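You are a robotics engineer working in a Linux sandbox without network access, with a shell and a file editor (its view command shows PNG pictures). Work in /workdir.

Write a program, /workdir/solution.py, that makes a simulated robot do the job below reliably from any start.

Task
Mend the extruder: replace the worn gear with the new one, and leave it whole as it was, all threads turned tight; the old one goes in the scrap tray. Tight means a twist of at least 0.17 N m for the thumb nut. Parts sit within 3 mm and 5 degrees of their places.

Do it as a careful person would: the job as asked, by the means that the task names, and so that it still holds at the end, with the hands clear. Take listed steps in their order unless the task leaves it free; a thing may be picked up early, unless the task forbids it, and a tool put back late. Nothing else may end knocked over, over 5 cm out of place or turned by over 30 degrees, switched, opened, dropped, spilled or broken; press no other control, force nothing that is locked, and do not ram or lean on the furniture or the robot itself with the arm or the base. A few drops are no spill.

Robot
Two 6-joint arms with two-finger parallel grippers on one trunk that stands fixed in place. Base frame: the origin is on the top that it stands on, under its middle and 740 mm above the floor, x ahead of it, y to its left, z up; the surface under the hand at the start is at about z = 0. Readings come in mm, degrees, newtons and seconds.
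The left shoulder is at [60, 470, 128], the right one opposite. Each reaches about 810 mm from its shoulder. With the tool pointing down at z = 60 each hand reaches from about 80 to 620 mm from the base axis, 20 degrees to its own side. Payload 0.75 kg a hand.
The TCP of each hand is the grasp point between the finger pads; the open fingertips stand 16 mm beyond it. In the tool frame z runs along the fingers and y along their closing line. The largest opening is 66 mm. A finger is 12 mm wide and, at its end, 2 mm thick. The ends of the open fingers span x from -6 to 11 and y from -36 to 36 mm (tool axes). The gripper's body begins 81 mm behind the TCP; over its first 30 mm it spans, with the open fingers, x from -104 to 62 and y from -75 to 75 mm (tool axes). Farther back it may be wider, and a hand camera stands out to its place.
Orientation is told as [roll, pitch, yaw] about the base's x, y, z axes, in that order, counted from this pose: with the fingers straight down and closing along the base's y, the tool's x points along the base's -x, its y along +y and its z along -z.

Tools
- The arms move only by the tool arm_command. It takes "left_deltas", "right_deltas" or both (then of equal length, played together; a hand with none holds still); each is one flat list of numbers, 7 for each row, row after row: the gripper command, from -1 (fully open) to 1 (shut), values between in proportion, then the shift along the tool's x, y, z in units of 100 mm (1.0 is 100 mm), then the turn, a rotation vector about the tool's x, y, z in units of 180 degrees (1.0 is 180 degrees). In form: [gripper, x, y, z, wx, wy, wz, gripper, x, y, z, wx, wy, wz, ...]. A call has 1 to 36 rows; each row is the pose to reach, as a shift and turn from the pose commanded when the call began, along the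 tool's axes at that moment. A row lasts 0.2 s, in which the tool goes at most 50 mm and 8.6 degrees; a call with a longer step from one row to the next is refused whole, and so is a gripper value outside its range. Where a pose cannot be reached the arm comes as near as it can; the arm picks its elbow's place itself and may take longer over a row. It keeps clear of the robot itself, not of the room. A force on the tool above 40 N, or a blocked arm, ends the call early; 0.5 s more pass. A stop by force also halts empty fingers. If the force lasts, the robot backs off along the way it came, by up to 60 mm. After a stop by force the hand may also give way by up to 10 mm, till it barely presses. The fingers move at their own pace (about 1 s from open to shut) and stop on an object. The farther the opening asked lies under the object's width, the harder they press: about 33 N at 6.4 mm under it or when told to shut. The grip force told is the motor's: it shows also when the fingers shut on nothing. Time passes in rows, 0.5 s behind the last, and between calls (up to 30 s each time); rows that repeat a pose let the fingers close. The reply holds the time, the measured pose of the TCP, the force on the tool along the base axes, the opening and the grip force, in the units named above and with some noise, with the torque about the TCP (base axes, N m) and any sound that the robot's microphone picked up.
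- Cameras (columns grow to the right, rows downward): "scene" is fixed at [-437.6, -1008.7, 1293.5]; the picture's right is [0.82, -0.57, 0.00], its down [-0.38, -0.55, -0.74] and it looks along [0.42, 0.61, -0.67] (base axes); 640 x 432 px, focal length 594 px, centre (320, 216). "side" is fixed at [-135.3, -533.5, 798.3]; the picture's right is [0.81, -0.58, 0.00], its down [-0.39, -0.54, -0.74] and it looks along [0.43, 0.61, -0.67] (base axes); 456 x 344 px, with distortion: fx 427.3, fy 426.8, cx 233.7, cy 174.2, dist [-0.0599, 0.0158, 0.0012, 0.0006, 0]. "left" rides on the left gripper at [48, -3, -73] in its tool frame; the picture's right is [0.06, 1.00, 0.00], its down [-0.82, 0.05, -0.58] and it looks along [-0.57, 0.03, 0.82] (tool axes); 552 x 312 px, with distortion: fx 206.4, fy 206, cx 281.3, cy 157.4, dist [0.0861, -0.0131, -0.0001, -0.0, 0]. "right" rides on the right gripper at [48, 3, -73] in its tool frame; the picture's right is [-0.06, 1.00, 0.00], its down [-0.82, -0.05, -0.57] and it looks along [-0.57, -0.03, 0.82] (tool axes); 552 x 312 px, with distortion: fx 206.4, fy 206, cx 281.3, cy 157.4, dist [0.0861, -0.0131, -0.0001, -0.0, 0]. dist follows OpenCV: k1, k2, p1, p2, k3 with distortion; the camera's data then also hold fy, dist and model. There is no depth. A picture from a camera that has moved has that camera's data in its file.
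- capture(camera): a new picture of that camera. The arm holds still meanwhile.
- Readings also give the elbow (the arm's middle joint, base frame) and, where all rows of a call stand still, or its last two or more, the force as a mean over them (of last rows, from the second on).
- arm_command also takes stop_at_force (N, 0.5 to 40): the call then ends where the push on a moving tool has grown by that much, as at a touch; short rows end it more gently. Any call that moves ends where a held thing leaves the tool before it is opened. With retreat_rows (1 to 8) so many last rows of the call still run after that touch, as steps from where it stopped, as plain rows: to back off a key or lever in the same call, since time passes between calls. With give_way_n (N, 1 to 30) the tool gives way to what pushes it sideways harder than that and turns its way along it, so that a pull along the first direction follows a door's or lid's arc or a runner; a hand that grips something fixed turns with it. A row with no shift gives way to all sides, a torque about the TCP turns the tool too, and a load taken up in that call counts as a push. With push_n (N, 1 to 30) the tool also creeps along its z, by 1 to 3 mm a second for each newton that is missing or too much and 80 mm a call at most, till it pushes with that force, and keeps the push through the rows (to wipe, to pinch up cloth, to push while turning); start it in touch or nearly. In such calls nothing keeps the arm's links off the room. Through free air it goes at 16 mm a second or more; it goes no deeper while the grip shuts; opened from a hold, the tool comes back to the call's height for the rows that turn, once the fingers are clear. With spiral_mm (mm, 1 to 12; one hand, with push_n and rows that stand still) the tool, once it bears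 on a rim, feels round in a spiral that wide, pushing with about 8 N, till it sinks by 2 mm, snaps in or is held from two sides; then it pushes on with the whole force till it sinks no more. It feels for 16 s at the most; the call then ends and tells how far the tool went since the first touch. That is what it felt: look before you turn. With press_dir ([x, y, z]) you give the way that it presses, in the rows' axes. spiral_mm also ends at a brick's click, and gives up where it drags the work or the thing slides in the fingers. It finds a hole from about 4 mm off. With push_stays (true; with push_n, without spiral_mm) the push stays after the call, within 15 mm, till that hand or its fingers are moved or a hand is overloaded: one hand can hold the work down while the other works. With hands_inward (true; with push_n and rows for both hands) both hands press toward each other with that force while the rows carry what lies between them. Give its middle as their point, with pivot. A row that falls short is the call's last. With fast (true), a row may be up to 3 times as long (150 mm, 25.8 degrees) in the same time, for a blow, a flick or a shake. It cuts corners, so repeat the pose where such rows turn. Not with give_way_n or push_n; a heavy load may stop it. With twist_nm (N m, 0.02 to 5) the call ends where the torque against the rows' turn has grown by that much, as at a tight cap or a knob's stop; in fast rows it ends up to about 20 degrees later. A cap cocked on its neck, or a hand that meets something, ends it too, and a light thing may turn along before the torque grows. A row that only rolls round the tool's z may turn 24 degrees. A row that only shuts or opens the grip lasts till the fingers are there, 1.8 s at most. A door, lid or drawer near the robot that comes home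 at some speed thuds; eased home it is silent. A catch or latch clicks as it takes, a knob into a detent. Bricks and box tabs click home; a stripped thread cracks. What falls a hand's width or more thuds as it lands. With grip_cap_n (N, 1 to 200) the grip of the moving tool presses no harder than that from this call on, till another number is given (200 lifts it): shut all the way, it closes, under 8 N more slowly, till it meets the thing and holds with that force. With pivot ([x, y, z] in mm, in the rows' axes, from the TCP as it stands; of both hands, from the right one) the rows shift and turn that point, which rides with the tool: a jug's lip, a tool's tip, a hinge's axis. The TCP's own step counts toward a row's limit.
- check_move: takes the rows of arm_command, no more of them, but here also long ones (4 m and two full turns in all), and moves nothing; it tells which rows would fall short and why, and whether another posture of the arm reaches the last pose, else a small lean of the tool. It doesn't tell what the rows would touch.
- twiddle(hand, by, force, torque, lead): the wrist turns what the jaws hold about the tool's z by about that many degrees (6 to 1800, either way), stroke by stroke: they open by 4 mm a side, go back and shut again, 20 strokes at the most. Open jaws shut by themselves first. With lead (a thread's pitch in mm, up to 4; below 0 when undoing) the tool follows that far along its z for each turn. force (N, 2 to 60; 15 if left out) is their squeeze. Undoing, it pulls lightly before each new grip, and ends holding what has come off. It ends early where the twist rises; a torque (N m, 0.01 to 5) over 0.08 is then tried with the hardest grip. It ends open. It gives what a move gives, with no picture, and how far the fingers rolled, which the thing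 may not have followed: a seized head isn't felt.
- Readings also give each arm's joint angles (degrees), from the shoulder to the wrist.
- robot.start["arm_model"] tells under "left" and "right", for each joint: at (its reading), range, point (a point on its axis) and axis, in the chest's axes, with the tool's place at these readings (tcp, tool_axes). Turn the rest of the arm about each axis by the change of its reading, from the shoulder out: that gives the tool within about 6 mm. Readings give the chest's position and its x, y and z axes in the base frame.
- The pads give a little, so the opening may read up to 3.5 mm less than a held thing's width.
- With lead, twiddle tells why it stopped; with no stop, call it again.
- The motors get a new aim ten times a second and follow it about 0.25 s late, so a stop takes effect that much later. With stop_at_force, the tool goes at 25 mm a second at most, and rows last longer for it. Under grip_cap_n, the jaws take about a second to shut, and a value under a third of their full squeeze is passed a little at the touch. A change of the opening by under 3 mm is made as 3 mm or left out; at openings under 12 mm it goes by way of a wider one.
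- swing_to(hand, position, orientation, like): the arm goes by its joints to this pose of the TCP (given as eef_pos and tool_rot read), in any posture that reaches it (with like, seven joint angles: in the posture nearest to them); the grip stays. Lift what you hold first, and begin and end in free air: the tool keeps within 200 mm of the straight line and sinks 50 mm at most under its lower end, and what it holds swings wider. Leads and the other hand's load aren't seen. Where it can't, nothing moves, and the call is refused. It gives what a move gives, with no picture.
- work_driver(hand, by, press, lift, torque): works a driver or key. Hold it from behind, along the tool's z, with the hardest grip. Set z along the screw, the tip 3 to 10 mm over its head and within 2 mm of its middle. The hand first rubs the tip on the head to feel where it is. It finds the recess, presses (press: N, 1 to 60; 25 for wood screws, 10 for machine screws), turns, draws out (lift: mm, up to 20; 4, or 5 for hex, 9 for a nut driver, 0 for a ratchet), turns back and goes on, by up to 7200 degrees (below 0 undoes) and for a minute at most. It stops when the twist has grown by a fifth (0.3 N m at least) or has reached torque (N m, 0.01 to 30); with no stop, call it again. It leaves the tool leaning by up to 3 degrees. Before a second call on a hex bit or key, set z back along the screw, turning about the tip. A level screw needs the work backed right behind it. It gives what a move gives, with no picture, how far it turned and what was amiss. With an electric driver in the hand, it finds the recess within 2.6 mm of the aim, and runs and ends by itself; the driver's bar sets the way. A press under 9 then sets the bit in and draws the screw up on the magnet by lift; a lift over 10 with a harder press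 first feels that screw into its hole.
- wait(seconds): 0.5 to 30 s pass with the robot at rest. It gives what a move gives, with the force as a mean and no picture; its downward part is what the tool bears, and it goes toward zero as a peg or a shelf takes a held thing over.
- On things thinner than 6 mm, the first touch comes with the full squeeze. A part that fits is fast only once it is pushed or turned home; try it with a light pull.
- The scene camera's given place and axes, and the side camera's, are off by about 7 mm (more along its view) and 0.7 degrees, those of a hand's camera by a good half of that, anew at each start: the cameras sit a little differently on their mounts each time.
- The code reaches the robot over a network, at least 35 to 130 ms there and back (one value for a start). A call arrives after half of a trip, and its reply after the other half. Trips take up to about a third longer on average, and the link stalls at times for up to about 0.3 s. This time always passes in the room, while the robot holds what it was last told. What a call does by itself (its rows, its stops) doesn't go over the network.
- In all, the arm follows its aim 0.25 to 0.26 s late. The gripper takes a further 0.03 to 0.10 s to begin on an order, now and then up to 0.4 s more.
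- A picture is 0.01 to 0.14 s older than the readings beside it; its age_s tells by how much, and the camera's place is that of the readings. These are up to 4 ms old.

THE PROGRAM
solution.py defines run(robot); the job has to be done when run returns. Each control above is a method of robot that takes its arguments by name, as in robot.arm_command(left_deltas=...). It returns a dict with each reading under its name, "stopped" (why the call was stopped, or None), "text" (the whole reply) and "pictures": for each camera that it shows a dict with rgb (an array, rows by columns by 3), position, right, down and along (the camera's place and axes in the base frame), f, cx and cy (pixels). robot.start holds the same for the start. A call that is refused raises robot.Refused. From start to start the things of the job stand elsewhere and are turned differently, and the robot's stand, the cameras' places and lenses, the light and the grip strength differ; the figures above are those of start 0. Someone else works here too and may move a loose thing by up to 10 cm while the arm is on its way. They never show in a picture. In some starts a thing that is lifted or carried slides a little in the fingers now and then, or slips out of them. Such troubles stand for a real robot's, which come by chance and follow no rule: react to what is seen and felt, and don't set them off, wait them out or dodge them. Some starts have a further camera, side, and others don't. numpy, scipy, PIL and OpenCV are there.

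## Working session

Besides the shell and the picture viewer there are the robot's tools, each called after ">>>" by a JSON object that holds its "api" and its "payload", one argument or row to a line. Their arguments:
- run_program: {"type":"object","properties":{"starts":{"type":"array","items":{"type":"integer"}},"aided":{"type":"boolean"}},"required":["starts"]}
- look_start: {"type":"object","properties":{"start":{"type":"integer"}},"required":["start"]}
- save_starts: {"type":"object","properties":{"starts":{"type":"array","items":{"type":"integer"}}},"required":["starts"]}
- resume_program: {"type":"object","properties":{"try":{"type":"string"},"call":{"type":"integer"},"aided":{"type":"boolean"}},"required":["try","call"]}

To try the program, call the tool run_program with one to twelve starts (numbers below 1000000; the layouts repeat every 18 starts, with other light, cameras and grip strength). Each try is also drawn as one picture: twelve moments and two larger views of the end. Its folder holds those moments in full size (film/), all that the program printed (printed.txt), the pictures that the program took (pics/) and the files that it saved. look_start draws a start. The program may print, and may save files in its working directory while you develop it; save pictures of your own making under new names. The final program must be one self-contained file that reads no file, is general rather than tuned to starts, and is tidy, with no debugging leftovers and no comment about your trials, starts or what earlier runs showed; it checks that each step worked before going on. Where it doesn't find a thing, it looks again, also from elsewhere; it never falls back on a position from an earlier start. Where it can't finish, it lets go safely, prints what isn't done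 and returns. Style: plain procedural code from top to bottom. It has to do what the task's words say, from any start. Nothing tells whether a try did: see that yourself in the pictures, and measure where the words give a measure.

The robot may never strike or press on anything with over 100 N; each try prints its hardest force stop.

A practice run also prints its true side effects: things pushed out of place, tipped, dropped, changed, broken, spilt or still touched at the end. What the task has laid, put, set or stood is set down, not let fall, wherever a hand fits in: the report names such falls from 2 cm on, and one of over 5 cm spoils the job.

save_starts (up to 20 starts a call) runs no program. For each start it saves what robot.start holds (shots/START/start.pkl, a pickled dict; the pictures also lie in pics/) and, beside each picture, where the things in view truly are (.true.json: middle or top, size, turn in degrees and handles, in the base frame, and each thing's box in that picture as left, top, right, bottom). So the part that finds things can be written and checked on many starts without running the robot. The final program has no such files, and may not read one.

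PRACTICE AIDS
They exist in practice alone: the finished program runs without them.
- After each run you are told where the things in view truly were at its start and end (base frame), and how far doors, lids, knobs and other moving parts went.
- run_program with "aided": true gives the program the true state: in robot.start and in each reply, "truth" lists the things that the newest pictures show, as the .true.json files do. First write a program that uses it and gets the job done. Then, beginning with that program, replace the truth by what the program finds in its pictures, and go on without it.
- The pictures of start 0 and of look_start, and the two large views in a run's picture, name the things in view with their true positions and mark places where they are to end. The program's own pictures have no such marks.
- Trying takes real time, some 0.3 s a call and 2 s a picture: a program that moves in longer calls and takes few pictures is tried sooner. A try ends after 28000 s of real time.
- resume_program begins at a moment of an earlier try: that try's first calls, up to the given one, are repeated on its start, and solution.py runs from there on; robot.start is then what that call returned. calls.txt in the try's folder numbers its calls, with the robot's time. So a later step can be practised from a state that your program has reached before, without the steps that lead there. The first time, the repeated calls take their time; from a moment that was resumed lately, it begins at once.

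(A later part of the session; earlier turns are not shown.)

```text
#43 l arm_ tip [-155.5  164.1  249.4] F [3.4, -1.5, -3.7] Mz -0.01 w 65.9 0.3   
  v20 rest [] 
#45 r arm_ tip [ 262.  -178.2  160.2] F [-4.8, -8.9, -2.3] Mz -0.02 w 65.9 0.0   
  v21 scrap tray [] 
#47 r arm_ tip [ 260.7 -173.1   95.2] F [-0.4, 1.6, 5.3] Mz -0.01 w 65.9 0.0   
  v22 scrap tray [] 
#49 r arm_ tip [ 261.4 -174.4   93.6] F [-0.3, 0.8, 3.4] Mz 0.04 w 65.9 0.0   
  v23 scrap tray [] 
#51 r arm_ tip [ 261.2 -173.7   44.8] F [0.2, 1.3, 5.3] Mz 0.04 w 65.9 0.0   
  v24 scrap tray [] 
#53 r arm_ tip [ 260.7 -174.8   42.8] F [-0.5, -0.3, 1.3] Mz 0.01 w 65.9 0.0   
  v25 scrap tray [] 
#55 r arm_ tip [ 262.7 -177.5  154. ] F [0.6, 0.9, -6.1] Mz -0.01 w 65.9 0.1   
  v26 scrap tray [] 
#57 r arm_ tip [ 356.9 -252.3  249. ] F [-0.1, 1.1, -5.9] Mz 0.01 w 65.9 0.0

start 4: the program ran to its end; ended at 63 s after 58 calls; force stops 0; side effects: none; picture: runs/014_start4/film.png
truly, at the start (base frame, mm): extruder middle [310.0, 65.0, 50.0], turned -103.0 degrees; new gear middle [292.0, 386.0, 15.0], turned -89.0 degrees; idler lever middle [291.0, 35.0, 73.0], turned -103.0 degrees; extruder cover middle [313.0, 75.0, 83.0], turned -103.0 degrees; thumb nut middle [325.0, 129.0, 93.0], turned -103.0 degrees; thumb nut middle [317.0, 20.0, 92.0], turned -103.0 degrees; feed knob middle [316.0, 89.0, 99.0], turned -103.0 degrees; worn gear middle [309.0, 58.0, 68.0], turned -103.0 degrees; extruder tray top [434.0, -207.0, 4.0], turned -65.0 degrees; scrap tray middle [434.0, -207.0, 8.0], turned -65.0 degrees; extruder spares tray middle [292.0, 386.0, 8.0], turned -89.0 degrees; extruder leaflet middle [605.0, 193.0, 133.0], turned -91.0 degrees
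truly, at the end (base frame, mm): extruder middle [310.0, 65.0, 50.0], turned -103.0 degrees; new gear middle [292.0, 386.0, 15.0], turned -89.0 degrees; idler lever middle [291.0, 35.0, 73.0], turned -103.0 degrees; extruder cover middle [313.0, 75.0, 83.0], turned -103.0 degrees; thumb nut middle [325.0, 129.0, 93.0], turned -103.0 degrees; thumb nut middle [317.0, 20.0, 92.0], turned -103.0 degrees; feed knob middle [316.0, 89.0, 99.0], turned -103.0 degrees; worn gear middle [309.0, 58.0, 68.0], turned -103.0 degrees; extruder tray top [434.0, -207.0, 4.0], turned -65.0 degrees; extruder spares tray middle [292.0, 386.0, 8.0], turned -89.0 degrees; scrap tray middle [434.0, -207.0, 8.0], turned -65.0 degrees; extruder leaflet middle [605.0, 193.0, 133.0], turned -91.0 degrees

#6 l arm_ tip [ -1.   -0.1 170.5] F [-7.0, 12.2, -5.5] Mz 0.01 w 66.0 0.1   
  v2 ex [] 
#8 l arm_ tip [ -0.2   0.8 134.5] F [2.0, -2.2, 4.2] Mz 0.01 w 66.0 0.0   
  v3 ex [] 
#10 l arm_ tip [-39.5   1.4 122.7] F [9.7, -13.6, 2.1] Mz 0.02 w 66.0 0.0   
  v4 ex [] 
#12 l arm_ tip [ 38.4   9.2 130.2] F [-9.3, 15.4, -4.4] Mz 0.0 w 66.0 0.1   
  v5 ex [] 
#14 l arm_ tip [ -0.   31.9 120.2] F [12.3, -16.3, 2.5] Mz 0.05 w 66.0 0.0   
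  v6 ex [] 
#16 l arm_ tip [ -0.5   1.5 120.4] F [10.2, -14.9, 1.2] Mz 0.01 w 66.0 0.1   
  v7 ex [] 
#18 l arm_ tip [ -0.2   1.  120.7] F [7.1, -11.6, 0.6] Mz 0.06 w 66.0 0.0   
  v8 ex [] 
#20 l arm_ tip [ -0.3   0.7 121.3] F [5.5, -7.9, -0.1] Mz 0.01 w 66.0 0.1   
  v9 ex [] 
#22 l arm_ tip [ -0.2  -0.7 139.1] F [-1.0, 1.0, -6.4] Mz -0.04 w 66.0 0.1   
  v10 ex [] 
#24 l arm_ tip [  0.5   1.2 124.7] F [7.5, -12.7, 2.9] Mz -0.02 w 66.0 0.0   
  v11 ex [] 
#26 l arm_ tip [  0.5 -78.3 124.4] F [6.3, -13.4, 1.8] Mz -0.02 w 66.0 0.1   
  v12 ex [] 
#28 l arm_ tip [  0.4 -96.5  64.7] F [1.3, -1.3, 3.8] Mz -0.01 w 66.0 0.2   
  v13 ex [] 
#30 l arm_ tip [ -1.3 -96.9 123.5] F [0.3, -0.9, -7.8] Mz 0.02 w 66.0 0.1   
#31 l arm_ tip [-306.9  -87.5  159.7] F [6.7, -3.2, 1.8] Mz -0.05 w 66.0 0.0   
  v14 new gear [] 
#33 l arm_ tip [-307.3  -88.1   93.4] F [0.8, -0.7, 5.3] Mz -0.05 w 66.0 0.1   
  v15 new gear [] 
#35 l arm_ tip [-307.5  -88.2   91.6] F [3.2, -1.6, 2.2] Mz -0.04 w 66.0 0.0   
  v16 new gear [] 
#37 l arm_ tip [-307.   -86.2   43. ] F [1.4, 1.0, 5.6] Mz -0.07 w 66.0 0.1   
  v17 new gear [] 
#39 l arm_ tip [-306.8  -87.5   41.5] F [3.4, -1.0, 0.5] Mz -0.03 w 66.0 0.0   
  v18 new gear [] 
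#41 l arm_ tip [-308.   -91.2  155.3] F [0.0, 0.0, -6.7] Mz 0.01 w 66.0 0.0   
  v19 new gear [] 
#43 l arm_ tip [-244.2 -119.8  250.5] F [-0.9, 1.6, -5.8] Mz -0.07 w 66.0 0.1   
  v20 rest [] 
#45 r arm_ tip [239.  178.8 160.8] F [-11.7, -7.7, -4.0] Mz -0.01 w 66.0 0.0   
  v21 scrap tray [] 
#47 r arm_ tip [235.9 181.6  96.3] F [2.5, 0.8, 5.1] Mz 0.0 w 66.0 0.1   
  v22 scrap tray [] 
#49 r arm_ tip [235.9 182.   93.4] F [-0.3, -0.1, 1.7] Mz -0.02 w 66.0 0.1   
  v23 scrap tray [] 
#51 r arm_ tip [235.9 181.9  45.7] F [1.3, 1.2, 5.0] Mz 0.0 w 66.0 0.1   
  v24 scrap tray [] 
#53 r arm_ tip [235.7 181.8  43. ] F [1.8, 1.9, 2.6] Mz 0.04 w 66.0 0.1   
  v25 scrap tray [] 
#55 r arm_ tip [237.2 179.9 149.1] F [-0.5, -0.6, -6.8] Mz 0.01 w 66.0 0.0   
  v26 scrap tray [] 
#57 r arm_ tip [397.6  31.6 254.2] F [5.4, 3.6, 4.4] Mz 0.0 w 66.0 0.1

start 5: the program ran to its end; ended at 94 s after 77 calls; force stops 0; side effects: none; picture: runs/014_start5/film.png
truly, at the start (base frame, mm): extruder middle [263.0, 50.0, 50.0], turned -132.0 degrees; new gear middle [278.0, 418.0, 15.0], turned -90.0 degrees; idler lever middle [231.0, 33.0, 73.0], turned -132.0 degrees; extruder cover middle [270.0, 58.0, 83.0], turned -132.0 degrees; thumb nut middle [307.0, 99.0, 93.0], turned -132.0 degrees; thumb nut middle [246.0, 8.0, 92.0], turned -132.0 degrees; feed knob middle [279.0, 68.0, 99.0], turned -132.0 degrees; worn gear middle [258.0, 45.0, 68.0], turned -132.0 degrees; extruder tray top [283.0, -227.0, 4.0], turned -75.0 degrees; scrap tray middle [283.0, -227.0, 8.0], turned -75.0 degrees; extruder leaflet middle [526.0, 47.0, 133.0], turned -87.0 degrees; extruder spares tray middle [278.0, 418.0, 8.0], turned -90.0 degrees
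truly, at the end (base frame, mm): extruder middle [263.0, 50.0, 50.0], turned -132.0 degrees; new gear middle [278.0, 418.0, 15.0], turned -90.0 degrees; idler lever middle [231.0, 33.0, 73.0], turned -132.0 degrees; extruder cover middle [270.0, 58.0, 83.0], turned -132.0 degrees; thumb nut middle [307.0, 99.0, 93.0], turned -132.0 degrees; thumb nut middle [246.0, 8.0, 92.0], turned -132.0 degrees; feed knob middle [279.0, 68.0, 99.0], turned -132.0 degrees; worn gear middle [258.0, 45.0, 68.0], turned -132.0 degrees; extruder tray top [283.0, -227.0, 4.0], turned -75.0 degrees; extruder spares tray middle [278.0, 418.0, 8.0], turned -90.0 degrees; scrap tray middle [283.0, -227.0, 8.0], turned -75.0 degrees; extruder leaflet middle [526.0, 47.0, 133.0], turned -87.0 degrees
arm_ tip [ -0.5 -78.1 125. ] F [4.9, -12.9, 1.5] Mz -0.01 w 65.9 0.1   
  v12 ex [] 
#28 l arm_ tip [ -1.3 -97.5  65.2] F [0.3, -1.3, 5.0] Mz 0.01 w 65.9 0.0   
  v13 ex [] 
#30 l arm_ tip [ -3.  -99.2 125.5] F [0.3, -0.6, -6.8] Mz 0.02 w 65.9 0.0   
#31 l arm_ tip [-282.7 -234.5  158.6] F [6.6, -2.0, 1.5] Mz 0.0 w 65.9 0.0   
  v14 new gear [] 
#33 l arm_ tip [-282.9 -234.7   93.4] F [1.8, 0.5, 5.5] Mz -0.04 w 65.9 0.1   
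  v15 new gear [] 
#35 l arm_ tip [-282.3 -233.4   90.7] F [-0.4, -0.2, 0.7] Mz 0.02 w 65.9 0.0   
  v16 new gear [] 
#37 l arm_ tip [-283.3 -232.2   42.5] F [0.2, -0.3, 5.8] Mz -0.02 w 65.9 0.0   
  v17 new gear [] 
#39 l arm_ tip [-282.7 -233.3   41. ] F [2.0, -0.2, 1.5] Mz 0.06 w 65.9 0.0   
  v18 new gear [] 
#41 l arm_ tip [-281.  -236.6  154.4] F [1.6, -0.9, -5.7] Mz 0.03 w 65.9 0.1   
  v19 new gear [] 
#43 l arm_ tip [-199.8 -200.4  251.9] F [-4.8, 4.1, -6.3] Mz -0.03 w 65.9 0.0   
  v20 rest [] 
#45 r arm_ tip [  8.2   3.5 167.8] F [-2.6, -8.3, -0.7] Mz 0.06 w 65.9 0.1   
  v21 ex [] 
#47 r arm_ tip [ -0.6   0.5 118.2] F [8.6, 23.3, 4.4] Mz 0.03 w 65.9 0.0   
  v22 ex [] 
#49 r arm_ tip [ 39.3  11.3 119.7] F [7.4, 20.9, 3.4] Mz 0.01 w 65.9 0.0   
  v23 ex [] 
#51 r arm_ tip [ -0.7  31.  131.3] F [-8.8, -19.2, -5.5] Mz -0.02 w 65.9 0.0   
  v24 ex [] 
#53 r arm_ tip [ -1.8   0.8 131.2] F [-7.1, -18.4, -5.3] Mz 0.02 w 65.9 0.0   
  v25 ex [] 
#55 r arm_ tip [ -1.1   0.6 125.1] F [-1.3, -2.7, -2.3] Mz -0.05 w 65.9 0.0   
  v26 ex [] 
#57 r arm_ tip [ -0.5   1.4 123. ] F [-3.4, -8.2, -4.8] Mz -0.02 w 65.9 0.1   
  v27 ex [] 
#59 r arm_ tip [  0.7   0.7 151. ] F [-1.5, -5.3, 0.3] Mz -0.02 w 65.9 0.1   
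  v28 ex [] 
#61 r arm_ tip [ -1.    0.6 120.8] F [-2.3, -5.6, -5.2] Mz 0.02 w 65.9 0.0   
  v29 ex [] 
#63 r arm_ tip [ -0.5   0.7 135.2] F [-2.5, -8.1, -1.7] Mz -0.01 w 65.9 0.1   
#64 r arm_ tip [192.  199.1 158.8] F [7.4, 7.5, 1.5] Mz -0.02 w 65.9 0.1   
  v30 scrap tray [] 
#66 r arm_ tip [191.8 199.4  94.4] F [0.0, 0.9, 3.7] Mz 0.02 w 65.9 0.1   
  v31 scrap tray [] 
#68 r arm_ tip [191.8 199.4  93. ] F [-1.1, -0.5, 3.8] Mz -0.03 w 65.9 0.0   
  v32 scrap tray [] 
#70 r arm_ tip [191.  199.9  45.1] F [-0.1, 0.0, 4.3] Mz -0.01 w 65.9 0.1   
  v33 scrap tray [] 
#72 r arm_ tip [190.8 199.5  43.7] F [-1.5, -1.9, 2.5] Mz -0.03 w 65.9 0.1   
  v34 scrap tray [] 
#74 r arm_ tip [194.4 198.7 154.9] F [0.9, 1.8, -6.2] Mz -0.05 w 65.9 0.0   
  v35 scrap tray [] 
#76 r arm_ tip [291.8 244.4 249.7] F [1.3, 1.0, -5.6] Mz -0.03 w 65.9 0.1

start 6: the program ran to its end; ended at 65 s after 58 calls; force stops 0; side effects: none; picture: runs/014_start6/film.png
truly, at the start (base frame, mm): extruder middle [305.0, 138.0, 50.0], turned -51.0 degrees; new gear middle [293.0, 402.0, 15.0], turned -88.0 degrees; idler lever middle [316.0, 104.0, 73.0], turned -51.0 degrees; extruder cover middle [298.0, 146.0, 83.0], turned -51.0 degrees; thumb nut middle [264.0, 189.0, 93.0], turned -51.0 degrees; thumb nut middle [344.0, 115.0, 92.0], turned -51.0 degrees; feed knob middle [289.0, 157.0, 99.0], turned -51.0 degrees; worn gear middle [309.0, 132.0, 68.0], turned -51.0 degrees; extruder tray top [303.0, -190.0, 4.0], turned -115.0 degrees; extruder leaflet middle [565.0, 147.0, 133.0], turned -94.0 degrees; scrap tray middle [303.0, -190.0, 8.0], turned -115.0 degrees; extruder spares tray middle [293.0, 402.0, 8.0], turned -88.0 degrees
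truly, at the end (base frame, mm): extruder middle [305.0, 138.0, 50.0], turned -51.0 degrees; new gear middle [293.0, 402.0, 15.0], turned -88.0 degrees; idler lever middle [316.0, 104.0, 73.0], turned -51.0 degrees; extruder cover middle [298.0, 146.0, 83.0], turned -51.0 degrees; thumb nut middle [264.0, 189.0, 93.0], turned -51.0 degrees; thumb nut middle [344.0, 115.0, 92.0], turned -51.0 degrees; feed knob middle [289.0, 157.0, 99.0], turned -51.0 degrees; worn gear middle [309.0, 132.0, 68.0], turned -51.0 degrees; extruder tray top [303.0, -190.0, 4.0], turned -115.0 degrees; extruder spares tray middle [293.0, 402.0, 8.0], turned -88.0 degrees; scrap tray middle [303.0, -190.0, 8.0], turned -115.0 degrees; extruder leaflet middle [565.0, 147.0, 133.0], turned -94.0 degrees
 -1.8  -0.8 171.1] F [-3.3, 4.5, -0.3] Mz 0.01 w 66.0 0.1   
  v2 ex [] 
#8 l arm_ tip [  1.4  -1.2 135. ] F [0.6, 0.0, 3.8] Mz -0.04 w 66.0 0.1   
  v3 ex [] 
#10 l arm_ tip [-38.3   1.3 126. ] F [7.3, -9.5, 0.6] Mz 0.0 w 66.0 0.0   
  v4 ex [] 
#12 l arm_ tip [ 39.7   9.  129.9] F [-7.0, 9.5, -2.2] Mz 0.01 w 66.0 0.1   
  v5 ex [] 
#14 l arm_ tip [  1.7  29.8 123.3] F [8.8, -10.1, 1.2] Mz -0.03 w 66.0 0.1   
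  v6 ex [] 
#16 l arm_ tip [  0.2   0.9 124. ] F [5.3, -6.2, -0.9] Mz 0.01 w 66.0 0.1   
  v7 ex [] 
#18 l arm_ tip [ -0.1   1.3 124.4] F [4.5, -6.9, -0.4] Mz 0.09 w 66.0 0.0   
  v8 ex [] 
#20 l arm_ tip [ -0.6   0.8 124.7] F [0.2, -0.7, -3.8] Mz 0.02 w 66.0 0.0   
  v9 ex [] 
#22 l arm_ tip [ -0.7   0.3 141.5] F [1.6, -1.6, -5.7] Mz 0.01 w 66.0 0.0   
  v10 ex [] 
#24 l arm_ tip [  1.8   0.  130.7] F [4.0, -4.3, 2.4] Mz -0.02 w 66.0 0.0   
  v11 ex [] 
#26 l arm_ tip [ -0.9 -78.9 130.4] F [-4.5, 10.1, -2.6] Mz -0.03 w 66.0 0.0   
  v12 ex [] 
#28 l arm_ tip [  2.7 -97.5  64.7] F [0.9, -0.9, 4.3] Mz 0.04 w 66.0 0.1   
  v13 ex [] 
#30 l arm_ tip [  1.1 -95.3 122.9] F [1.3, -1.5, -5.7] Mz 0.04 w 66.0 0.0   
#31 l arm_ tip [-210.2  157.2  159.2] F [8.6, -2.6, 1.1] Mz 0.03 w 66.0 0.1   
  v14 new gear [] 
#33 l arm_ tip [-211.   156.5   92.8] F [0.2, -0.5, 4.6] Mz -0.06 w 66.0 0.0   
  v15 new gear [] 
#35 l arm_ tip [-211.5  156.3   91.5] F [0.2, 0.6, 2.2] Mz -0.05 w 66.0 0.0   
  v16 new gear [] 
#37 l arm_ tip [-209.4  157.5   43.1] F [1.1, 0.3, 3.8] Mz -0.06 w 66.0 0.1   
  v17 new gear [] 
#39 l arm_ tip [-210.2  156.5   41.3] F [3.3, -1.2, 1.7] Mz -0.02 w 66.0 0.0   
  v18 new gear [] 
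#41 l arm_ tip [-214.1  154.6  155.6] F [0.6, 0.3, -5.5] Mz -0.05 w 66.0 0.0   
  v19 new gear [] 
#43 l arm_ tip [-186.1   77.9  252.8] F [-4.0, 4.3, -6.6] Mz 0.01 w 66.0 0.0   
  v20 rest [] 
#45 r arm_ tip [ 255.3 -212.5  160.5] F [-6.9, -7.9, -2.8] Mz 0.02 w 66.0 0.1   
  v21 scrap tray [] 
#47 r arm_ tip [ 254.4 -206.7   96.1] F [2.3, 1.7, 4.9] Mz 0.02 w 66.0 0.1   
  v22 scrap tray [] 
#49 r arm_ tip [ 253.1 -207.2   93.3] F [-0.1, 0.5, -0.1] Mz -0.02 w 66.0 0.0   
  v23 scrap tray [] 
#51 r arm_ tip [ 253.1 -205.8   45.7] F [1.1, 2.2, 4.7] Mz 0.04 w 66.0 0.1   
  v24 scrap tray [] 
#53 r arm_ tip [ 252.8 -206.7   44.6] F [-0.9, -0.3, 3.5] Mz -0.02 w 66.0 0.0   
  v25 scrap tray [] 
#55 r arm_ tip [ 253.3 -209.8  152.8] F [0.3, 0.6, -6.9] Mz 0.01 w 66.0 0.0   
  v26 scrap tray [] 
#57 r arm_ tip [ 330.3 -335.3  253.2] F [7.1, 4.6, 4.4] Mz -0.02 w 66.0 0.0

start 7: the program ran to its end; ended at 66 s after 58 calls; force stops 0; side effects: none; picture: runs/014_start7/film.png
truly, at the start (base frame, mm): extruder middle [269.0, 99.0, 50.0], turned -94.0 degrees; new gear middle [369.0, 438.0, 15.0], turned -120.0 degrees; idler lever middle [255.0, 67.0, 73.0], turned -94.0 degrees; extruder cover middle [270.0, 110.0, 83.0], turned -94.0 degrees; thumb nut middle [274.0, 165.0, 93.0], turned -94.0 degrees; thumb nut middle [282.0, 56.0, 92.0], turned -94.0 degrees; feed knob middle [271.0, 124.0, 99.0], turned -94.0 degrees; worn gear middle [269.0, 92.0, 68.0], turned -94.0 degrees; extruder tray top [162.0, -165.0, 4.0], turned -71.0 degrees; extruder leaflet middle [463.0, 48.0, 133.0], turned -86.0 degrees; scrap tray middle [162.0, -165.0, 8.0], turned -71.0 degrees; extruder spares tray middle [369.0, 438.0, 8.0], turned -120.0 degrees
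truly, at the end (base frame, mm): extruder middle [269.0, 99.0, 50.0], turned -94.0 degrees; new gear middle [365.0, 409.0, 15.0], turned -120.0 degrees; idler lever middle [255.0, 67.0, 73.0], turned -94.0 degrees; extruder cover middle [270.0, 110.0, 83.0], turned -94.0 degrees; thumb nut middle [274.0, 165.0, 93.0], turned -94.0 degrees; thumb nut middle [282.0, 56.0, 92.0], turned -94.0 degrees; feed knob middle [271.0, 124.0, 99.0], turned -94.0 degrees; worn gear middle [269.0, 92.0, 68.0], turned -94.0 degrees; extruder tray top [162.0, -165.0, 4.0], turned -71.0 degrees; extruder spares tray middle [369.0, 438.0, 8.0], turned -120.0 degrees; scrap tray middle [162.0, -165.0, 8.0], turned -71.0 degrees; extruder leaflet middle [463.0, 48.0, 133.0], turned -86.0 degrees

#6 l arm_ tip [ -2.7  -0.6 168.7] F [-7.0, 11.0, -5.1] Mz -0.01 w 65.9 0.0   
  v2 ex [] 
#8 l arm_ tip [  0.1   1.5 134.5] F [1.0, -1.9, 5.7] Mz -0.01 w 65.9 0.1   
  v3 ex [] 
#10 l arm_ tip [-39.4   0.8 124.8] F [7.1, -10.9, 2.2] Mz 0.02 w 65.9 0.2   
  v4 ex [] 
#12 l arm_ tip [ 36.6   9.8 128.3] F [-6.5, 12.7, -4.2] Mz -0.01 w 65.9 0.2   
  v5 ex [] 
#14 l arm_ tip [ -0.5  31.4 121.5] F [8.0, -13.8, 2.0] Mz -0.01 w 65.9 0.0   
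  v6 ex [] 
#16 l arm_ tip [ -0.6   2.1 123.1] F [5.7, -8.6, 0.0] Mz 0.07 w 65.9 0.0   
  v7 ex [] 
#18 l arm_ tip [ -1.2   0.7 123.5] F [3.1, -5.6, -0.5] Mz -0.03 w 65.9 0.1   
  v8 ex [] 
#20 l arm_ tip [ -0.9   1.3 123.8] F [5.6, -9.4, 1.3] Mz -0.02 w 65.9 0.0   
  v9 ex [] 
#22 l arm_ tip [ -1.2   0.1 140.6] F [2.4, -2.3, -3.8] Mz 0.0 w 65.9 0.0   
  v10 ex [] 
#24 l arm_ tip [ -0.2   1.3 128.3] F [4.2, -8.2, 3.1] Mz -0.02 w 65.9 0.0   
  v11 ex [] 
#26 l arm_ tip [ -0.  -77.9 124.9] F [4.0, -12.4, 1.3] Mz 0.0 w 65.9 0.0   
  v12 ex [] 
#28 l arm_ tip [  0.6 -96.2  63.1] F [1.2, -1.9, 4.3] Mz 0.01 w 65.9 0.1   
  v13 ex [] 
#30 l arm_ tip [ -2.5 -95.8 123.5] F [-0.6, -1.1, -7.4] Mz -0.02 w 65.9 0.1   
#31 l arm_ tip [-344.8   73.3  159. ] F [-8.8, -0.2, -5.0] Mz -0.03 w 65.9 0.0   
  v14 new gear [] 
#33 l arm_ tip [-344.3   77.5   94.4] F [1.0, 0.1, 5.2] Mz -0.06 w 65.9 0.0   
  v15 new gear [] 
#35 l arm_ tip [-343.7   77.    92.6] F [1.3, -2.0, 3.5] Mz -0.08 w 65.9 0.0   
  v16 new gear [] 
#37 l arm_ tip [-343.6   78.5   44.1] F [2.4, -0.8, 5.3] Mz -0.04 w 65.9 0.0   
  v17 new gear [] 
#39 l arm_ tip [-343.7   77.9   42. ] F [3.9, 0.0, 2.9] Mz 0.11 w 65.9 0.1   
  v18 new gear [] 
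#41 l arm_ tip [-344.1   75.2  153.5] F [0.6, 0.3, -5.9] Mz 0.03 w 65.9 0.0   
  v19 new gear [] 
#43 l arm_ tip [-230.8  -35.5  248.6] F [0.4, -0.1, -6.5] Mz -0.02 w 65.9 0.1   
  v20 rest [] 
#45 r arm_ tip [274.9 -89.9 160. ] F [-1.0, -9.0, -2.0] Mz 0.01 w 65.9 0.1   
  v21 scrap tray [] 
#47 r arm_ tip [269.8 -88.5  96.1] F [0.3, 1.5, 4.9] Mz -0.05 w 65.9 0.0   
  v22 scrap tray [] 
#49 r arm_ tip [270.6 -88.   93.4] F [0.4, 1.9, 3.1] Mz -0.02 w 65.9 0.1   
  v23 scrap tray [] 
#51 r arm_ tip [268.6 -88.1  44.9] F [0.5, 1.9, 4.6] Mz 0.01 w 65.9 0.0   
  v24 scrap tray [] 
#53 r arm_ tip [269.9 -87.6  43. ] F [0.9, -1.7, 0.7] Mz -0.06 w 65.9 0.1   
  v25 scrap tray [] 
#55 r arm_ tip [274.4 -87.6 154.5] F [0.2, 0.0, -6.1] Mz -0.05 w 65.9 0.1   
  v26 scrap tray [] 
#57 r arm_ tip [431.8  10.4 249.8] F [0.4, 0.7, -6.0] Mz 0.0 w 65.9 0.1

start 8: the program ran to its end; ended at 64 s after 58 calls; force stops 0; side effects: none; picture: runs/014_start8/film.png
truly, at the start (base frame, mm): extruder middle [350.0, 105.0, 50.0], turned -124.0 degrees; new gear middle [361.0, 426.0, 15.0], turned -63.0 degrees; idler lever middle [321.0, 84.0, 73.0], turned -124.0 degrees; extruder cover middle [356.0, 115.0, 83.0], turned -124.0 degrees; thumb nut middle [386.0, 160.0, 93.0], turned -124.0 degrees; thumb nut middle [340.0, 62.0, 92.0], turned -124.0 degrees; feed knob middle [364.0, 126.0, 99.0], turned -124.0 degrees; worn gear middle [346.0, 100.0, 68.0], turned -124.0 degrees; extruder tray top [319.0, -136.0, 4.0], turned -118.0 degrees; scrap tray middle [319.0, -136.0, 8.0], turned -118.0 degrees; extruder leaflet middle [599.0, 121.0, 133.0], turned -93.0 degrees; extruder spares tray middle [361.0, 426.0, 8.0], turned -63.0 degrees
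truly, at the end (base frame, mm): extruder middle [350.0, 105.0, 50.0], turned -124.0 degrees; new gear middle [361.0, 426.0, 15.0], turned -63.0 degrees; idler lever middle [321.0, 84.0, 73.0], turned -124.0 degrees; extruder cover middle [356.0, 115.0, 83.0], turned -124.0 degrees; thumb nut middle [386.0, 160.0, 93.0], turned -124.0 degrees; thumb nut middle [340.0, 62.0, 92.0], turned -124.0 degrees; feed knob middle [364.0, 126.0, 99.0], turned -124.0 degrees; worn gear middle [346.0, 100.0, 68.0], turned -124.0 degrees; extruder tray top [319.0, -136.0, 4.0], turned -118.0 degrees; extruder spares tray middle [361.0, 426.0, 8.0], turned -63.0 degrees; scrap tray middle [319.0, -136.0, 8.0], turned -118.0 degrees; extruder leaflet middle [599.0, 121.0, 133.0], turned -93.0 degrees
_ tip [  0.5  -1.7 169.4] F [-9.5, 11.3, -5.4] Mz 0.03 w 66.0 0.2   
  v2 ex [] 
#8 l arm_ tip [  1.7   0.2 134.5] F [1.8, -2.4, 4.6] Mz 0.02 w 66.0 0.0   
  v3 ex [] 
#10 l arm_ tip [-37.6   0.7 122.2] F [10.9, -12.6, 1.8] Mz 0.03 w 66.0 0.0   
  v4 ex [] 
#12 l arm_ tip [ 40.4   7.2 129.4] F [-8.4, 12.8, -4.6] Mz -0.02 w 66.0 0.1   
  v5 ex [] 
#14 l arm_ tip [ -0.7  28.6 129.8] F [-9.7, 11.5, -4.2] Mz 0.02 w 66.0 0.0   
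  v6 ex [] 
#16 l arm_ tip [ -0.1   2.3 121.7] F [10.2, -14.1, 2.6] Mz 0.03 w 66.0 0.0   
  v7 ex [] 
#18 l arm_ tip [ -0.2   1.7 121.6] F [8.9, -11.8, 0.8] Mz 0.04 w 66.0 0.1   
  v8 ex [] 
#20 l arm_ tip [ -0.2   1.7 121.4] F [10.6, -13.0, 1.3] Mz 0.02 w 66.0 0.0   
  v9 ex [] 
#22 l arm_ tip [ -0.7   0.2 138.5] F [-0.8, 0.9, -6.3] Mz -0.01 w 66.0 0.1   
  v10 ex [] 
#24 l arm_ tip [  0.1   1.9 125.8] F [6.7, -8.7, 2.2] Mz -0.02 w 66.0 0.0   
  v11 ex [] 
#26 l arm_ tip [ -1.  -77.4 125.8] F [7.5, -10.2, 1.9] Mz -0.07 w 66.0 0.1   
  v12 ex [] 
#28 l arm_ tip [ -1.5 -96.9  63.4] F [1.0, -2.0, 4.8] Mz 0.03 w 66.0 0.1   
  v13 ex [] 
#30 l arm_ tip [ -2.2 -97.5 125.3] F [0.0, -0.7, -7.0] Mz 0.01 w 66.0 0.0   
#31 l arm_ tip [-270.6 -169.9  157.3] F [-8.0, -0.5, -4.4] Mz 0.0 w 66.0 0.1   
  v14 new gear [] 
#33 l arm_ tip [-272.  -167.5   94.7] F [2.2, 0.1, 4.1] Mz 0.0 w 66.0 0.1   
  v15 new gear [] 
#35 l arm_ tip [-271.3 -168.3   91.6] F [0.5, -0.3, 3.2] Mz -0.06 w 66.0 0.2   
  v16 new gear [] 
#37 l arm_ tip [-271.5 -167.8   44. ] F [1.2, -0.2, 5.1] Mz -0.04 w 66.0 0.1   
  v17 new gear [] 
#39 l arm_ tip [-270.9 -168.2   41.1] F [-2.0, -0.5, 1.6] Mz -0.05 w 66.0 0.0   
  v18 new gear [] 
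#41 l arm_ tip [-270.1 -171.1  154.3] F [-0.6, -0.4, -5.9] Mz 0.03 w 66.0 0.0   
  v19 new gear [] 
#43 l arm_ tip [-131.8 -210.   249.4] F [0.6, -0.3, -6.3] Mz -0.06 w 66.0 0.1   
  v20 rest [] 
#45 r arm_ tip [219.5 109.3 162.1] F [-7.1, -9.8, -3.1] Mz -0.01 w 66.0 0.1   
  v21 scrap tray [] 
#47 r arm_ tip [214.8 109.3  96.9] F [1.3, 1.1, 4.5] Mz -0.05 w 66.0 0.2   
  v22 scrap tray [] 
#49 r arm_ tip [215.7 109.2  94.9] F [-0.1, 0.3, 3.5] Mz -0.01 w 66.0 0.1   
  v23 scrap tray [] 
#51 r arm_ tip [214.4 109.2  44.9] F [1.2, 1.5, 4.5] Mz 0.0 w 66.0 0.1   
  v24 scrap tray [] 
#53 r arm_ tip [216.1 108.7  43.3] F [-2.5, -3.5, -0.3] Mz -0.01 w 66.0 0.0   
  v25 scrap tray [] 
#55 r arm_ tip [217.6 109.2 152.5] F [-0.6, -0.2, -6.5] Mz 0.02 w 66.0 0.2   
  v26 scrap tray [] 
#57 r arm_ tip [414.8 161.3 254.4] F [5.6, 4.7, 3.9] Mz -0.01 w 66.0 0.1

start 9: the program ran to its end; ended at 63 s after 58 calls; force stops 0; side effects: none; picture: runs/014_start9/film.png
truly, at the start (base frame, mm): extruder middle [248.0, 138.0, 50.0], turned -85.0 degrees; new gear middle [317.0, 374.0, 15.0], turned -80.0 degrees; idler lever middle [239.0, 104.0, 73.0], turned -85.0 degrees; extruder cover middle [248.0, 149.0, 83.0], turned -85.0 degrees; thumb nut middle [243.0, 204.0, 93.0], turned -85.0 degrees; thumb nut middle [268.0, 98.0, 92.0], turned -85.0 degrees; feed knob middle [246.0, 163.0, 99.0], turned -85.0 degrees; worn gear middle [249.0, 132.0, 68.0], turned -85.0 degrees; extruder tray top [262.0, -211.0, 4.0], turned -106.0 degrees; scrap tray middle [262.0, -211.0, 8.0], turned -106.0 degrees; extruder spares tray middle [317.0, 374.0, 8.0], turned -80.0 degrees; extruder leaflet middle [588.0, 142.0, 133.0], turned -98.0 degrees
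truly, at the end (base frame, mm): extruder middle [248.0, 138.0, 50.0], turned -85.0 degrees; new gear middle [317.0, 374.0, 15.0], turned -80.0 degrees; idler lever middle [239.0, 104.0, 73.0], turned -85.0 degrees; extruder cover middle [248.0, 149.0, 83.0], turned -85.0 degrees; thumb nut middle [243.0, 204.0, 93.0], turned -85.0 degrees; thumb nut middle [268.0, 98.0, 92.0], turned -85.0 degrees; feed knob middle [246.0, 163.0, 99.0], turned -85.0 degrees; worn gear middle [249.0, 132.0, 68.0], turned -85.0 degrees; extruder tray top [262.0, -211.0, 4.0], turned -106.0 degrees; extruder spares tray middle [317.0, 374.0, 8.0], turned -80.0 degrees; scrap tray middle [262.0, -211.0, 8.0], turned -106.0 degrees; extruder leaflet middle [588.0, 142.0, 133.0], turned -98.0 degrees

#6 l arm_ tip [  0.    0.8 169.6] F [-4.5, 8.2, -2.3] Mz -0.06 w 65.9 0.1   
  v2 ex [] 
#8 l arm_ tip [  1.6   1.5 135.1] F [-0.2, -0.3, 5.3] Mz 0.0 w 65.9 0.2   
  v3 ex [] 
#10 l arm_ tip [-37.4  -0.2 125.7] F [6.3, -10.4, 0.8] Mz 0.02 w 65.9 0.1   
  v4 ex [] 
#12 l arm_ tip [ 34.6  11.8 129.4] F [-5.3, 10.2, -3.5] Mz -0.04 w 65.9 0.2   
  v5 ex [] 
#14 l arm_ tip [  0.   31.1 124.9] F [8.1, -10.7, 0.5] Mz 0.0 w 65.9 0.1   
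  v6 ex [] 
#16 l arm_ tip [ -0.3   3.  123.8] F [6.8, -11.6, 0.8] Mz 0.0 w 65.9 0.0   
  v7 ex [] 
#18 l arm_ tip [ -0.1   0.7 124.1] F [4.6, -8.4, -0.8] Mz 0.02 w 65.9 0.1   
  v8 ex [] 
#20 l arm_ tip [ -0.6   0.8 125.1] F [0.2, -1.3, -3.2] Mz -0.01 w 65.9 0.0   
  v9 ex [] 
#22 l arm_ tip [ -0.9   0.7 140.6] F [1.2, -1.2, -6.1] Mz -0.07 w 65.9 0.0   
  v10 ex [] 
#24 l arm_ tip [  0.2   1.5 129.4] F [0.6, -0.7, 0.7] Mz 0.0 w 65.9 0.0   
  v11 ex [] 
#26 l arm_ tip [  0.6 -77.  124.6] F [3.5, -12.2, 0.9] Mz 0.0 w 65.9 0.1   
  v12 ex [] 
#28 l arm_ tip [  1.3 -97.6  63.3] F [0.7, -0.7, 5.3] Mz 0.03 w 65.9 0.0   
  v13 ex [] 
#30 l arm_ tip [ -0.3 -97.3 126. ] F [-0.9, -2.1, -7.4] Mz 0.05 w 65.9 0.0   
#31 l arm_ tip [-229.    88.7  158.1] F [-7.0, 3.4, -4.2] Mz -0.04 w 65.9 0.0   
  v14 new gear [] 
#33 l arm_ tip [-227.4   94.2   92.4] F [1.3, -0.1, 5.7] Mz -0.05 w 65.9 0.0   
  v15 new gear [] 
#35 l arm_ tip [-227.5   91.5   89.7] F [4.8, -2.1, -1.2] Mz 0.03 w 65.9 0.1   
  v16 new gear [] 
#37 l arm_ tip [-228.1   90.9   44.2] F [0.9, -0.9, 4.9] Mz -0.01 w 65.9 0.0   
  v17 new gear [] 
#39 l arm_ tip [-227.6   90.8   42. ] F [3.7, -1.2, 2.3] Mz 0.04 w 65.9 0.0   
  v18 new gear [] 
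#41 l arm_ tip [-228.7   88.9  154.3] F [1.2, -0.6, -6.2] Mz 0.01 w 65.9 0.1   
  v19 new gear [] 
#43 l arm_ tip [-190.6   19.9  247.7] F [1.0, -0.3, -6.3] Mz 0.0 w 65.9 0.1   
  v20 rest [] 
#45 r arm_ tip [353.2 -18.3 160.6] F [-3.8, -6.3, -1.7] Mz -0.01 w 65.9 0.2   
  v21 scrap tray [] 
#47 r arm_ tip [349.3 -15.8  94.1] F [0.9, 1.0, 5.1] Mz -0.01 w 65.9 0.2   
  v22 scrap tray [] 
#49 r arm_ tip [348.3 -16.7  92.2] F [0.0, -0.6, 1.9] Mz -0.08 w 65.9 0.1   
  v23 scrap tray [] 
#51 r arm_ tip [347.5 -17.2  44.4] F [0.3, 1.5, 4.6] Mz -0.04 w 65.9 0.0   
  v24 scrap tray [] 
#53 r arm_ tip [348.8 -17.8  42.3] F [-2.1, -2.7, 2.8] Mz 0.12 w 65.9 0.1   
  v25 scrap tray [] 
#55 r arm_ tip [351.4 -18.  153.7] F [0.8, 1.1, -6.7] Mz -0.02 w 65.9 0.0   
  v26 scrap tray [] 
#57 r arm_ tip [468.4 -41.1 247.2] F [1.5, 1.6, -3.6] Mz -0.03 w 65.9 0.1

start 10: the program ran to its end; ended at 62 s after 56 calls; force stops 0; side effects: none; picture: runs/014_start10/film.png
truly, at the start (base frame, mm): extruder middle [221.0, 178.0, 50.0], turned -105.0 degrees; new gear middle [277.0, 433.0, 15.0], turned -69.0 degrees; idler lever middle [201.0, 149.0, 73.0], turned -105.0 degrees; extruder cover middle [223.0, 189.0, 83.0], turned -105.0 degrees; thumb nut middle [237.0, 242.0, 93.0], turned -105.0 degrees; thumb nut middle [225.0, 133.0, 92.0], turned -105.0 degrees; feed knob middle [227.0, 202.0, 99.0], turned -105.0 degrees; worn gear middle [219.0, 171.0, 68.0], turned -105.0 degrees; extruder tray top [406.0, -155.0, 4.0], turned -91.0 degrees; extruder spares tray middle [277.0, 433.0, 8.0], turned -69.0 degrees; spool stand leaflet middle [525.0, -815.0, 173.0], turned -90.0 degrees; scrap tray middle [406.0, -155.0, 8.0], turned -91.0 degrees; extruder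 leaflet middle [513.0, 223.0, 133.0], turned -86.0 degrees
truly, at the end (base frame, mm): extruder middle [221.0, 178.0, 50.0], turned -105.0 degrees; new gear middle [277.0, 433.0, 15.0], turned -69.0 degrees; idler lever middle [201.0, 149.0, 73.0], turned -105.0 degrees; extruder cover middle [223.0, 189.0, 83.0], turned -105.0 degrees; thumb nut middle [237.0, 242.0, 93.0], turned -105.0 degrees; thumb nut middle [225.0, 133.0, 92.0], turned -105.0 degrees; feed knob middle [227.0, 202.0, 99.0], turned -105.0 degrees; worn gear middle [219.0, 171.0, 68.0], turned -105.0 degrees; extruder tray top [406.0, -155.0, 4.0], turned -91.0 degrees; extruder spares tray middle [277.0, 433.0, 8.0], turned -69.0 degrees; extruder leaflet middle [513.0, 223.0, 133.0], turned -86.0 degrees; scrap tray middle [406.0, -155.0, 8.0], turned -91.0 degrees
.1   
#4 r arm_ tip [482.  160.8 251.8] F [6.0, 4.3, 1.5] Mz 0.03 w 66.1 0.0   
  v1 rest [] 
#6 l arm_ tip [ -3.   -0.8 167.9] F [-3.3, 7.5, -2.7] Mz 0.03 w 66.1 0.0   
  v2 ex [] 
#8 l arm_ tip [ -0.2   1.7 132.1] F [0.3, -0.4, 4.9] Mz 0.03 w 66.1 0.1   
  v3 ex [] 
#10 l arm_ tip [-39.8  -0.2 126.8] F [5.8, -9.3, 1.2] Mz 0.03 w 66.1 0.0   
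  v4 ex [] 
#12 l arm_ tip [ 37.    9.9 127.8] F [-3.6, 8.2, -1.9] Mz -0.03 w 66.1 0.1   
  v5 ex [] 
#14 l arm_ tip [ -0.4  30.8 125.3] F [5.7, -10.1, 0.6] Mz 0.05 w 66.1 0.2   
  v6 ex [] 
#16 l arm_ tip [ -1.4   3.3 125.4] F [4.9, -9.1, 0.3] Mz -0.01 w 66.1 0.1   
  v7 ex [] 
#18 l arm_ tip [ -0.8   2.6 125.6] F [5.5, -9.7, 2.6] Mz 0.05 w 66.1 0.0   
  v8 ex [] 
#20 l arm_ tip [ -1.    1.8 125.8] F [2.6, -2.5, -1.0] Mz -0.03 w 66.1 0.1   
  v9 ex [] 
#22 l arm_ tip [ -1.9   0.3 143.9] F [0.0, 2.1, -5.0] Mz -0.06 w 66.1 0.2   
  v10 ex [] 
#24 l arm_ tip [ -0.1   1.4 132.5] F [0.0, -1.0, 4.9] Mz -0.06 w 66.1 0.1   
  v11 ex [] 
#26 l arm_ tip [ -0.4 -78.5 126.5] F [3.2, -9.0, 1.8] Mz -0.02 w 66.1 0.1   
  v12 ex [] 
#28 l arm_ tip [ -2.8 -79.1 128.9] F [-1.7, 4.7, -4.9] Mz 0.01 w 66.1 0.1   
#29 l arm_ tip [-260.4  -13.2  158.4] F [-6.6, 0.3, -3.9] Mz -0.02 w 66.1 0.1   
  v13 new gear [] 
#31 l arm_ tip [-260.7   -9.4   92.6] F [0.8, 0.6, 4.7] Mz -0.02 w 66.1 0.0   
  v14 new gear [] 
#33 l arm_ tip [-260.2  -10.4   91.2] F [0.1, -0.9, 3.2] Mz -0.09 w 66.1 0.2   
  v15 new gear [] 
#35 l arm_ tip [-260.    -9.1   42.2] F [1.0, -0.6, 4.2] Mz -0.09 w 66.1 0.2   
  v16 new gear [] 
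#37 l arm_ tip [-260.2   -9.9   41.2] F [2.1, 0.2, 1.7] Mz 0.09 w 66.1 0.0   
  v17 new gear [] 
#39 l arm_ tip [-259.6  -12.7  156.2] F [0.5, -0.6, -5.6] Mz 0.05 w 66.1 0.0   
  v18 new gear [] 
#41 l arm_ tip [-155.7  -13.   251.3] F [-3.8, 1.4, -4.9] Mz -0.02 w 66.1 0.1   
  v19 rest [] 
#43 r arm_ tip [277.3 265.6 158.4] F [-8.6, -9.4, -3.3] Mz 0.04 w 66.1 0.1   
  v20 scrap tray [] 
#45 r arm_ tip [274.8 267.2  92.1] F [0.3, 0.1, 4.2] Mz -0.01 w 66.1 0.1   
  v21 scrap tray [] 
#47 r arm_ tip [275.6 266.9  90.6] F [-5.4, -5.3, -0.7] Mz -0.02 w 66.1 0.2   
  v22 scrap tray [] 
#49 r arm_ tip [274.7 267.6  42.8] F [1.0, 0.8, 4.2] Mz 0.0 w 66.1 0.0   
  v23 scrap tray [] 
#51 r arm_ tip [275.9 266.6  40.2] F [-2.0, -0.5, 1.3] Mz 0.02 w 66.1 0.1   
  v24 scrap tray [] 
#53 r arm_ tip [276.3 266.4 146.1] F [2.0, 1.5, -4.9] Mz 0.03 w 66.1 0.0   
  v25 scrap tray [] 
#55 r arm_ tip [481.2 161.  252.5] F [7.0, 5.4, 3.6] Mz -0.04 w 66.1 0.0

start 14: the program ran to its end; ended at 66 s after 58 calls; force stops 0; side effects: none; picture: runs/014_start14/film.png
truly, at the start (base frame, mm): extruder middle [304.0, -51.0, 50.0], turned -78.0 degrees; new gear middle [339.0, 281.0, 15.0], turned -79.0 degrees; idler lever middle [300.0, -86.0, 73.0], turned -78.0 degrees; extruder cover middle [302.0, -40.0, 83.0], turned -78.0 degrees; thumb nut middle [290.0, 14.0, 93.0], turned -78.0 degrees; thumb nut middle [329.0, -88.0, 92.0], turned -78.0 degrees; feed knob middle [299.0, -26.0, 99.0], turned -78.0 degrees; worn gear middle [306.0, -57.0, 68.0], turned -78.0 degrees; extruder tray top [429.0, -296.0, 4.0], turned -57.0 degrees; extruder leaflet middle [553.0, 65.0, 133.0], turned -91.0 degrees; extruder spares tray middle [339.0, 281.0, 8.0], turned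 -79.0 degrees; scrap tray middle [429.0, -296.0, 8.0], turned -57.0 degrees
truly, at the end (base frame, mm): extruder middle [304.0, -51.0, 50.0], turned -78.0 degrees; new gear middle [339.0, 281.0, 15.0], turned -79.0 degrees; idler lever middle [300.0, -86.0, 73.0], turned -78.0 degrees; extruder cover middle [302.0, -40.0, 83.0], turned -78.0 degrees; thumb nut middle [290.0, 14.0, 93.0], turned -78.0 degrees; thumb nut middle [329.0, -88.0, 92.0], turned -78.0 degrees; feed knob middle [299.0, -26.0, 99.0], turned -78.0 degrees; worn gear middle [306.0, -57.0, 68.0], turned -78.0 degrees; extruder tray top [429.0, -296.0, 4.0], turned -57.0 degrees; extruder spares tray middle [339.0, 281.0, 8.0], turned -79.0 degrees; scrap tray middle [429.0, -296.0, 8.0], turned -57.0 degrees; extruder leaflet middle [553.0, 65.0, 133.0], turned -91.0 degrees
st [] 
#6 l arm_ tip [-320.    99.   160.1] F [-7.3, 4.3, -1.2] Mz 0.0 w 66.1 0.1   
  v2 new gear [] 
#8 l arm_ tip [-316.2  102.8   95. ] F [0.6, -1.0, 3.7] Mz -0.04 w 66.1 0.1   
  v3 new gear [] 
#10 l arm_ tip [-315.8  103.1   92.5] F [0.0, -0.5, 1.7] Mz -0.03 w 66.1 0.1   
  v4 new gear [] 
#12 l arm_ tip [-314.9  104.4   45. ] F [2.1, -0.1, 4.1] Mz -0.08 w 66.1 0.2   
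  v5 new gear [] 
#14 l arm_ tip [-315.  103.   43.] F [-0.7, 0.1, 2.6] Mz -0.07 w 66.1 0.1   
  v6 new gear [] 
#16 l arm_ tip [-317.3  100.4  153.7] F [0.6, -0.7, -6.5] Mz 0.02 w 66.1 0.1   
  v7 new gear [] 
#18 l arm_ tip [-385.7   25.2  249.5] F [1.4, -0.4, -5.0] Mz 0.0 w 66.1 0.2   
  v8 rest [] 
#20 r arm_ tip [  1.    0.  170.1] F [-7.4, -14.7, -7.0] Mz -0.04 w 66.1 0.0   
  v9 ex [] 
#22 r arm_ tip [ -0.2   1.5 134.4] F [1.6, 3.4, 5.6] Mz 0.0 w 66.1 0.1   
  v10 ex [] 
#24 r arm_ tip [-38.4  -0.1 128.9] F [-8.4, -16.3, -4.7] Mz 0.0 w 66.1 0.0   
  v11 ex [] 
#26 r arm_ tip [ 39.8  11.1 122.1] F [10.4, 14.5, 2.3] Mz 0.02 w 66.1 0.1   
  v12 ex [] 
#28 r arm_ tip [  2.3  29.6 129.8] F [-9.4, -13.1, -4.4] Mz -0.02 w 66.1 0.0   
  v13 ex [] 
#30 r arm_ tip [ -0.1   1.5 121.7] F [10.7, 17.0, 2.2] Mz 0.01 w 66.1 0.1   
  v14 ex [] 
#32 r arm_ tip [  0.8   0.2 121.7] F [-0.8, -1.3, -4.4] Mz 0.02 w 66.1 0.0   
  v15 ex [] 
#34 r arm_ tip [  1.2   0.5 122.3] F [4.3, 6.4, -0.8] Mz -0.03 w 66.1 0.0   
  v16 ex [] 
#36 r arm_ tip [  1.7  -0.7 137.9] F [-0.5, -1.1, -7.0] Mz 0.05 w 66.1 0.1   
  v17 ex [] 
#38 r arm_ tip [  0.1   0.8 126.6] F [3.7, 6.8, 2.4] Mz 0.05 w 66.1 0.1   
  v18 ex [] 
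#40 r arm_ tip [ -1.  -78.8 123.3] F [7.7, 14.3, 2.0] Mz 0.0 w 66.1 0.0   
  v19 ex [] 
#42 r arm_ tip [ -1.5 -97.4  64.2] F [1.1, 3.0, 4.4] Mz 0.0 w 66.1 0.0   
  v20 ex [] 
#44 r arm_ tip [ -0.5 -98.  123.6] F [0.2, -0.3, -7.3] Mz -0.02 w 66.1 0.1   
#45 r arm_ tip [266.3  68.8 158.1] F [-10.2, -5.2, -5.5] Mz 0.0 w 66.1 0.1   
  v21 scrap tray [] 
#47 r arm_ tip [265.7  72.6  93.9] F [2.3, 0.6, 4.5] Mz -0.01 w 66.1 0.0   
  v22 scrap tray [] 
#49 r arm_ tip [265.3  72.5  93. ] F [1.4, 0.2, 4.4] Mz 0.06 w 66.1 0.0   
  v23 scrap tray [] 
#51 r arm_ tip [265.   73.7  44.5] F [2.6, 1.2, 4.4] Mz 0.05 w 66.1 0.1   
  v24 scrap tray [] 
#53 r arm_ tip [265.4  72.1  41.9] F [-1.1, -1.4, 0.9] Mz 0.0 w 66.1 0.1   
  v25 scrap tray [] 
#55 r arm_ tip [265.5  69.  150.1] F [-0.4, 0.8, -7.0] Mz 0.03 w 66.1 0.0   
  v26 scrap tray [] 
#57 r arm_ tip [ 262.2 -109.   253.8] F [5.9, 4.6, 4.2] Mz -0.05 w 66.1 0.1

start 17: the program ran to its end; ended at 62 s after 58 calls; force stops 0; side effects: none; picture: runs/014_start17/film.png
truly, at the start (base frame, mm): extruder middle [302.0, 88.0, 50.0], turned -155.0 degrees; new gear middle [386.0, 397.0, 15.0], turned -121.0 degrees; idler lever middle [267.0, 85.0, 73.0], turned -155.0 degrees; extruder cover middle [312.0, 93.0, 83.0], turned -155.0 degrees; thumb nut middle [362.0, 116.0, 93.0], turned -155.0 degrees; thumb nut middle [271.0, 56.0, 92.0], turned -155.0 degrees; feed knob middle [325.0, 99.0, 99.0], turned -155.0 degrees; worn gear middle [296.0, 85.0, 68.0], turned -155.0 degrees; extruder tray top [280.0, -179.0, 4.0], turned -116.0 degrees; scrap tray middle [280.0, -179.0, 8.0], turned -116.0 degrees; extruder leaflet middle [552.0, 44.0, 133.0], turned -95.0 degrees; extruder spares tray middle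 [386.0, 397.0, 8.0], turned -121.0 degrees
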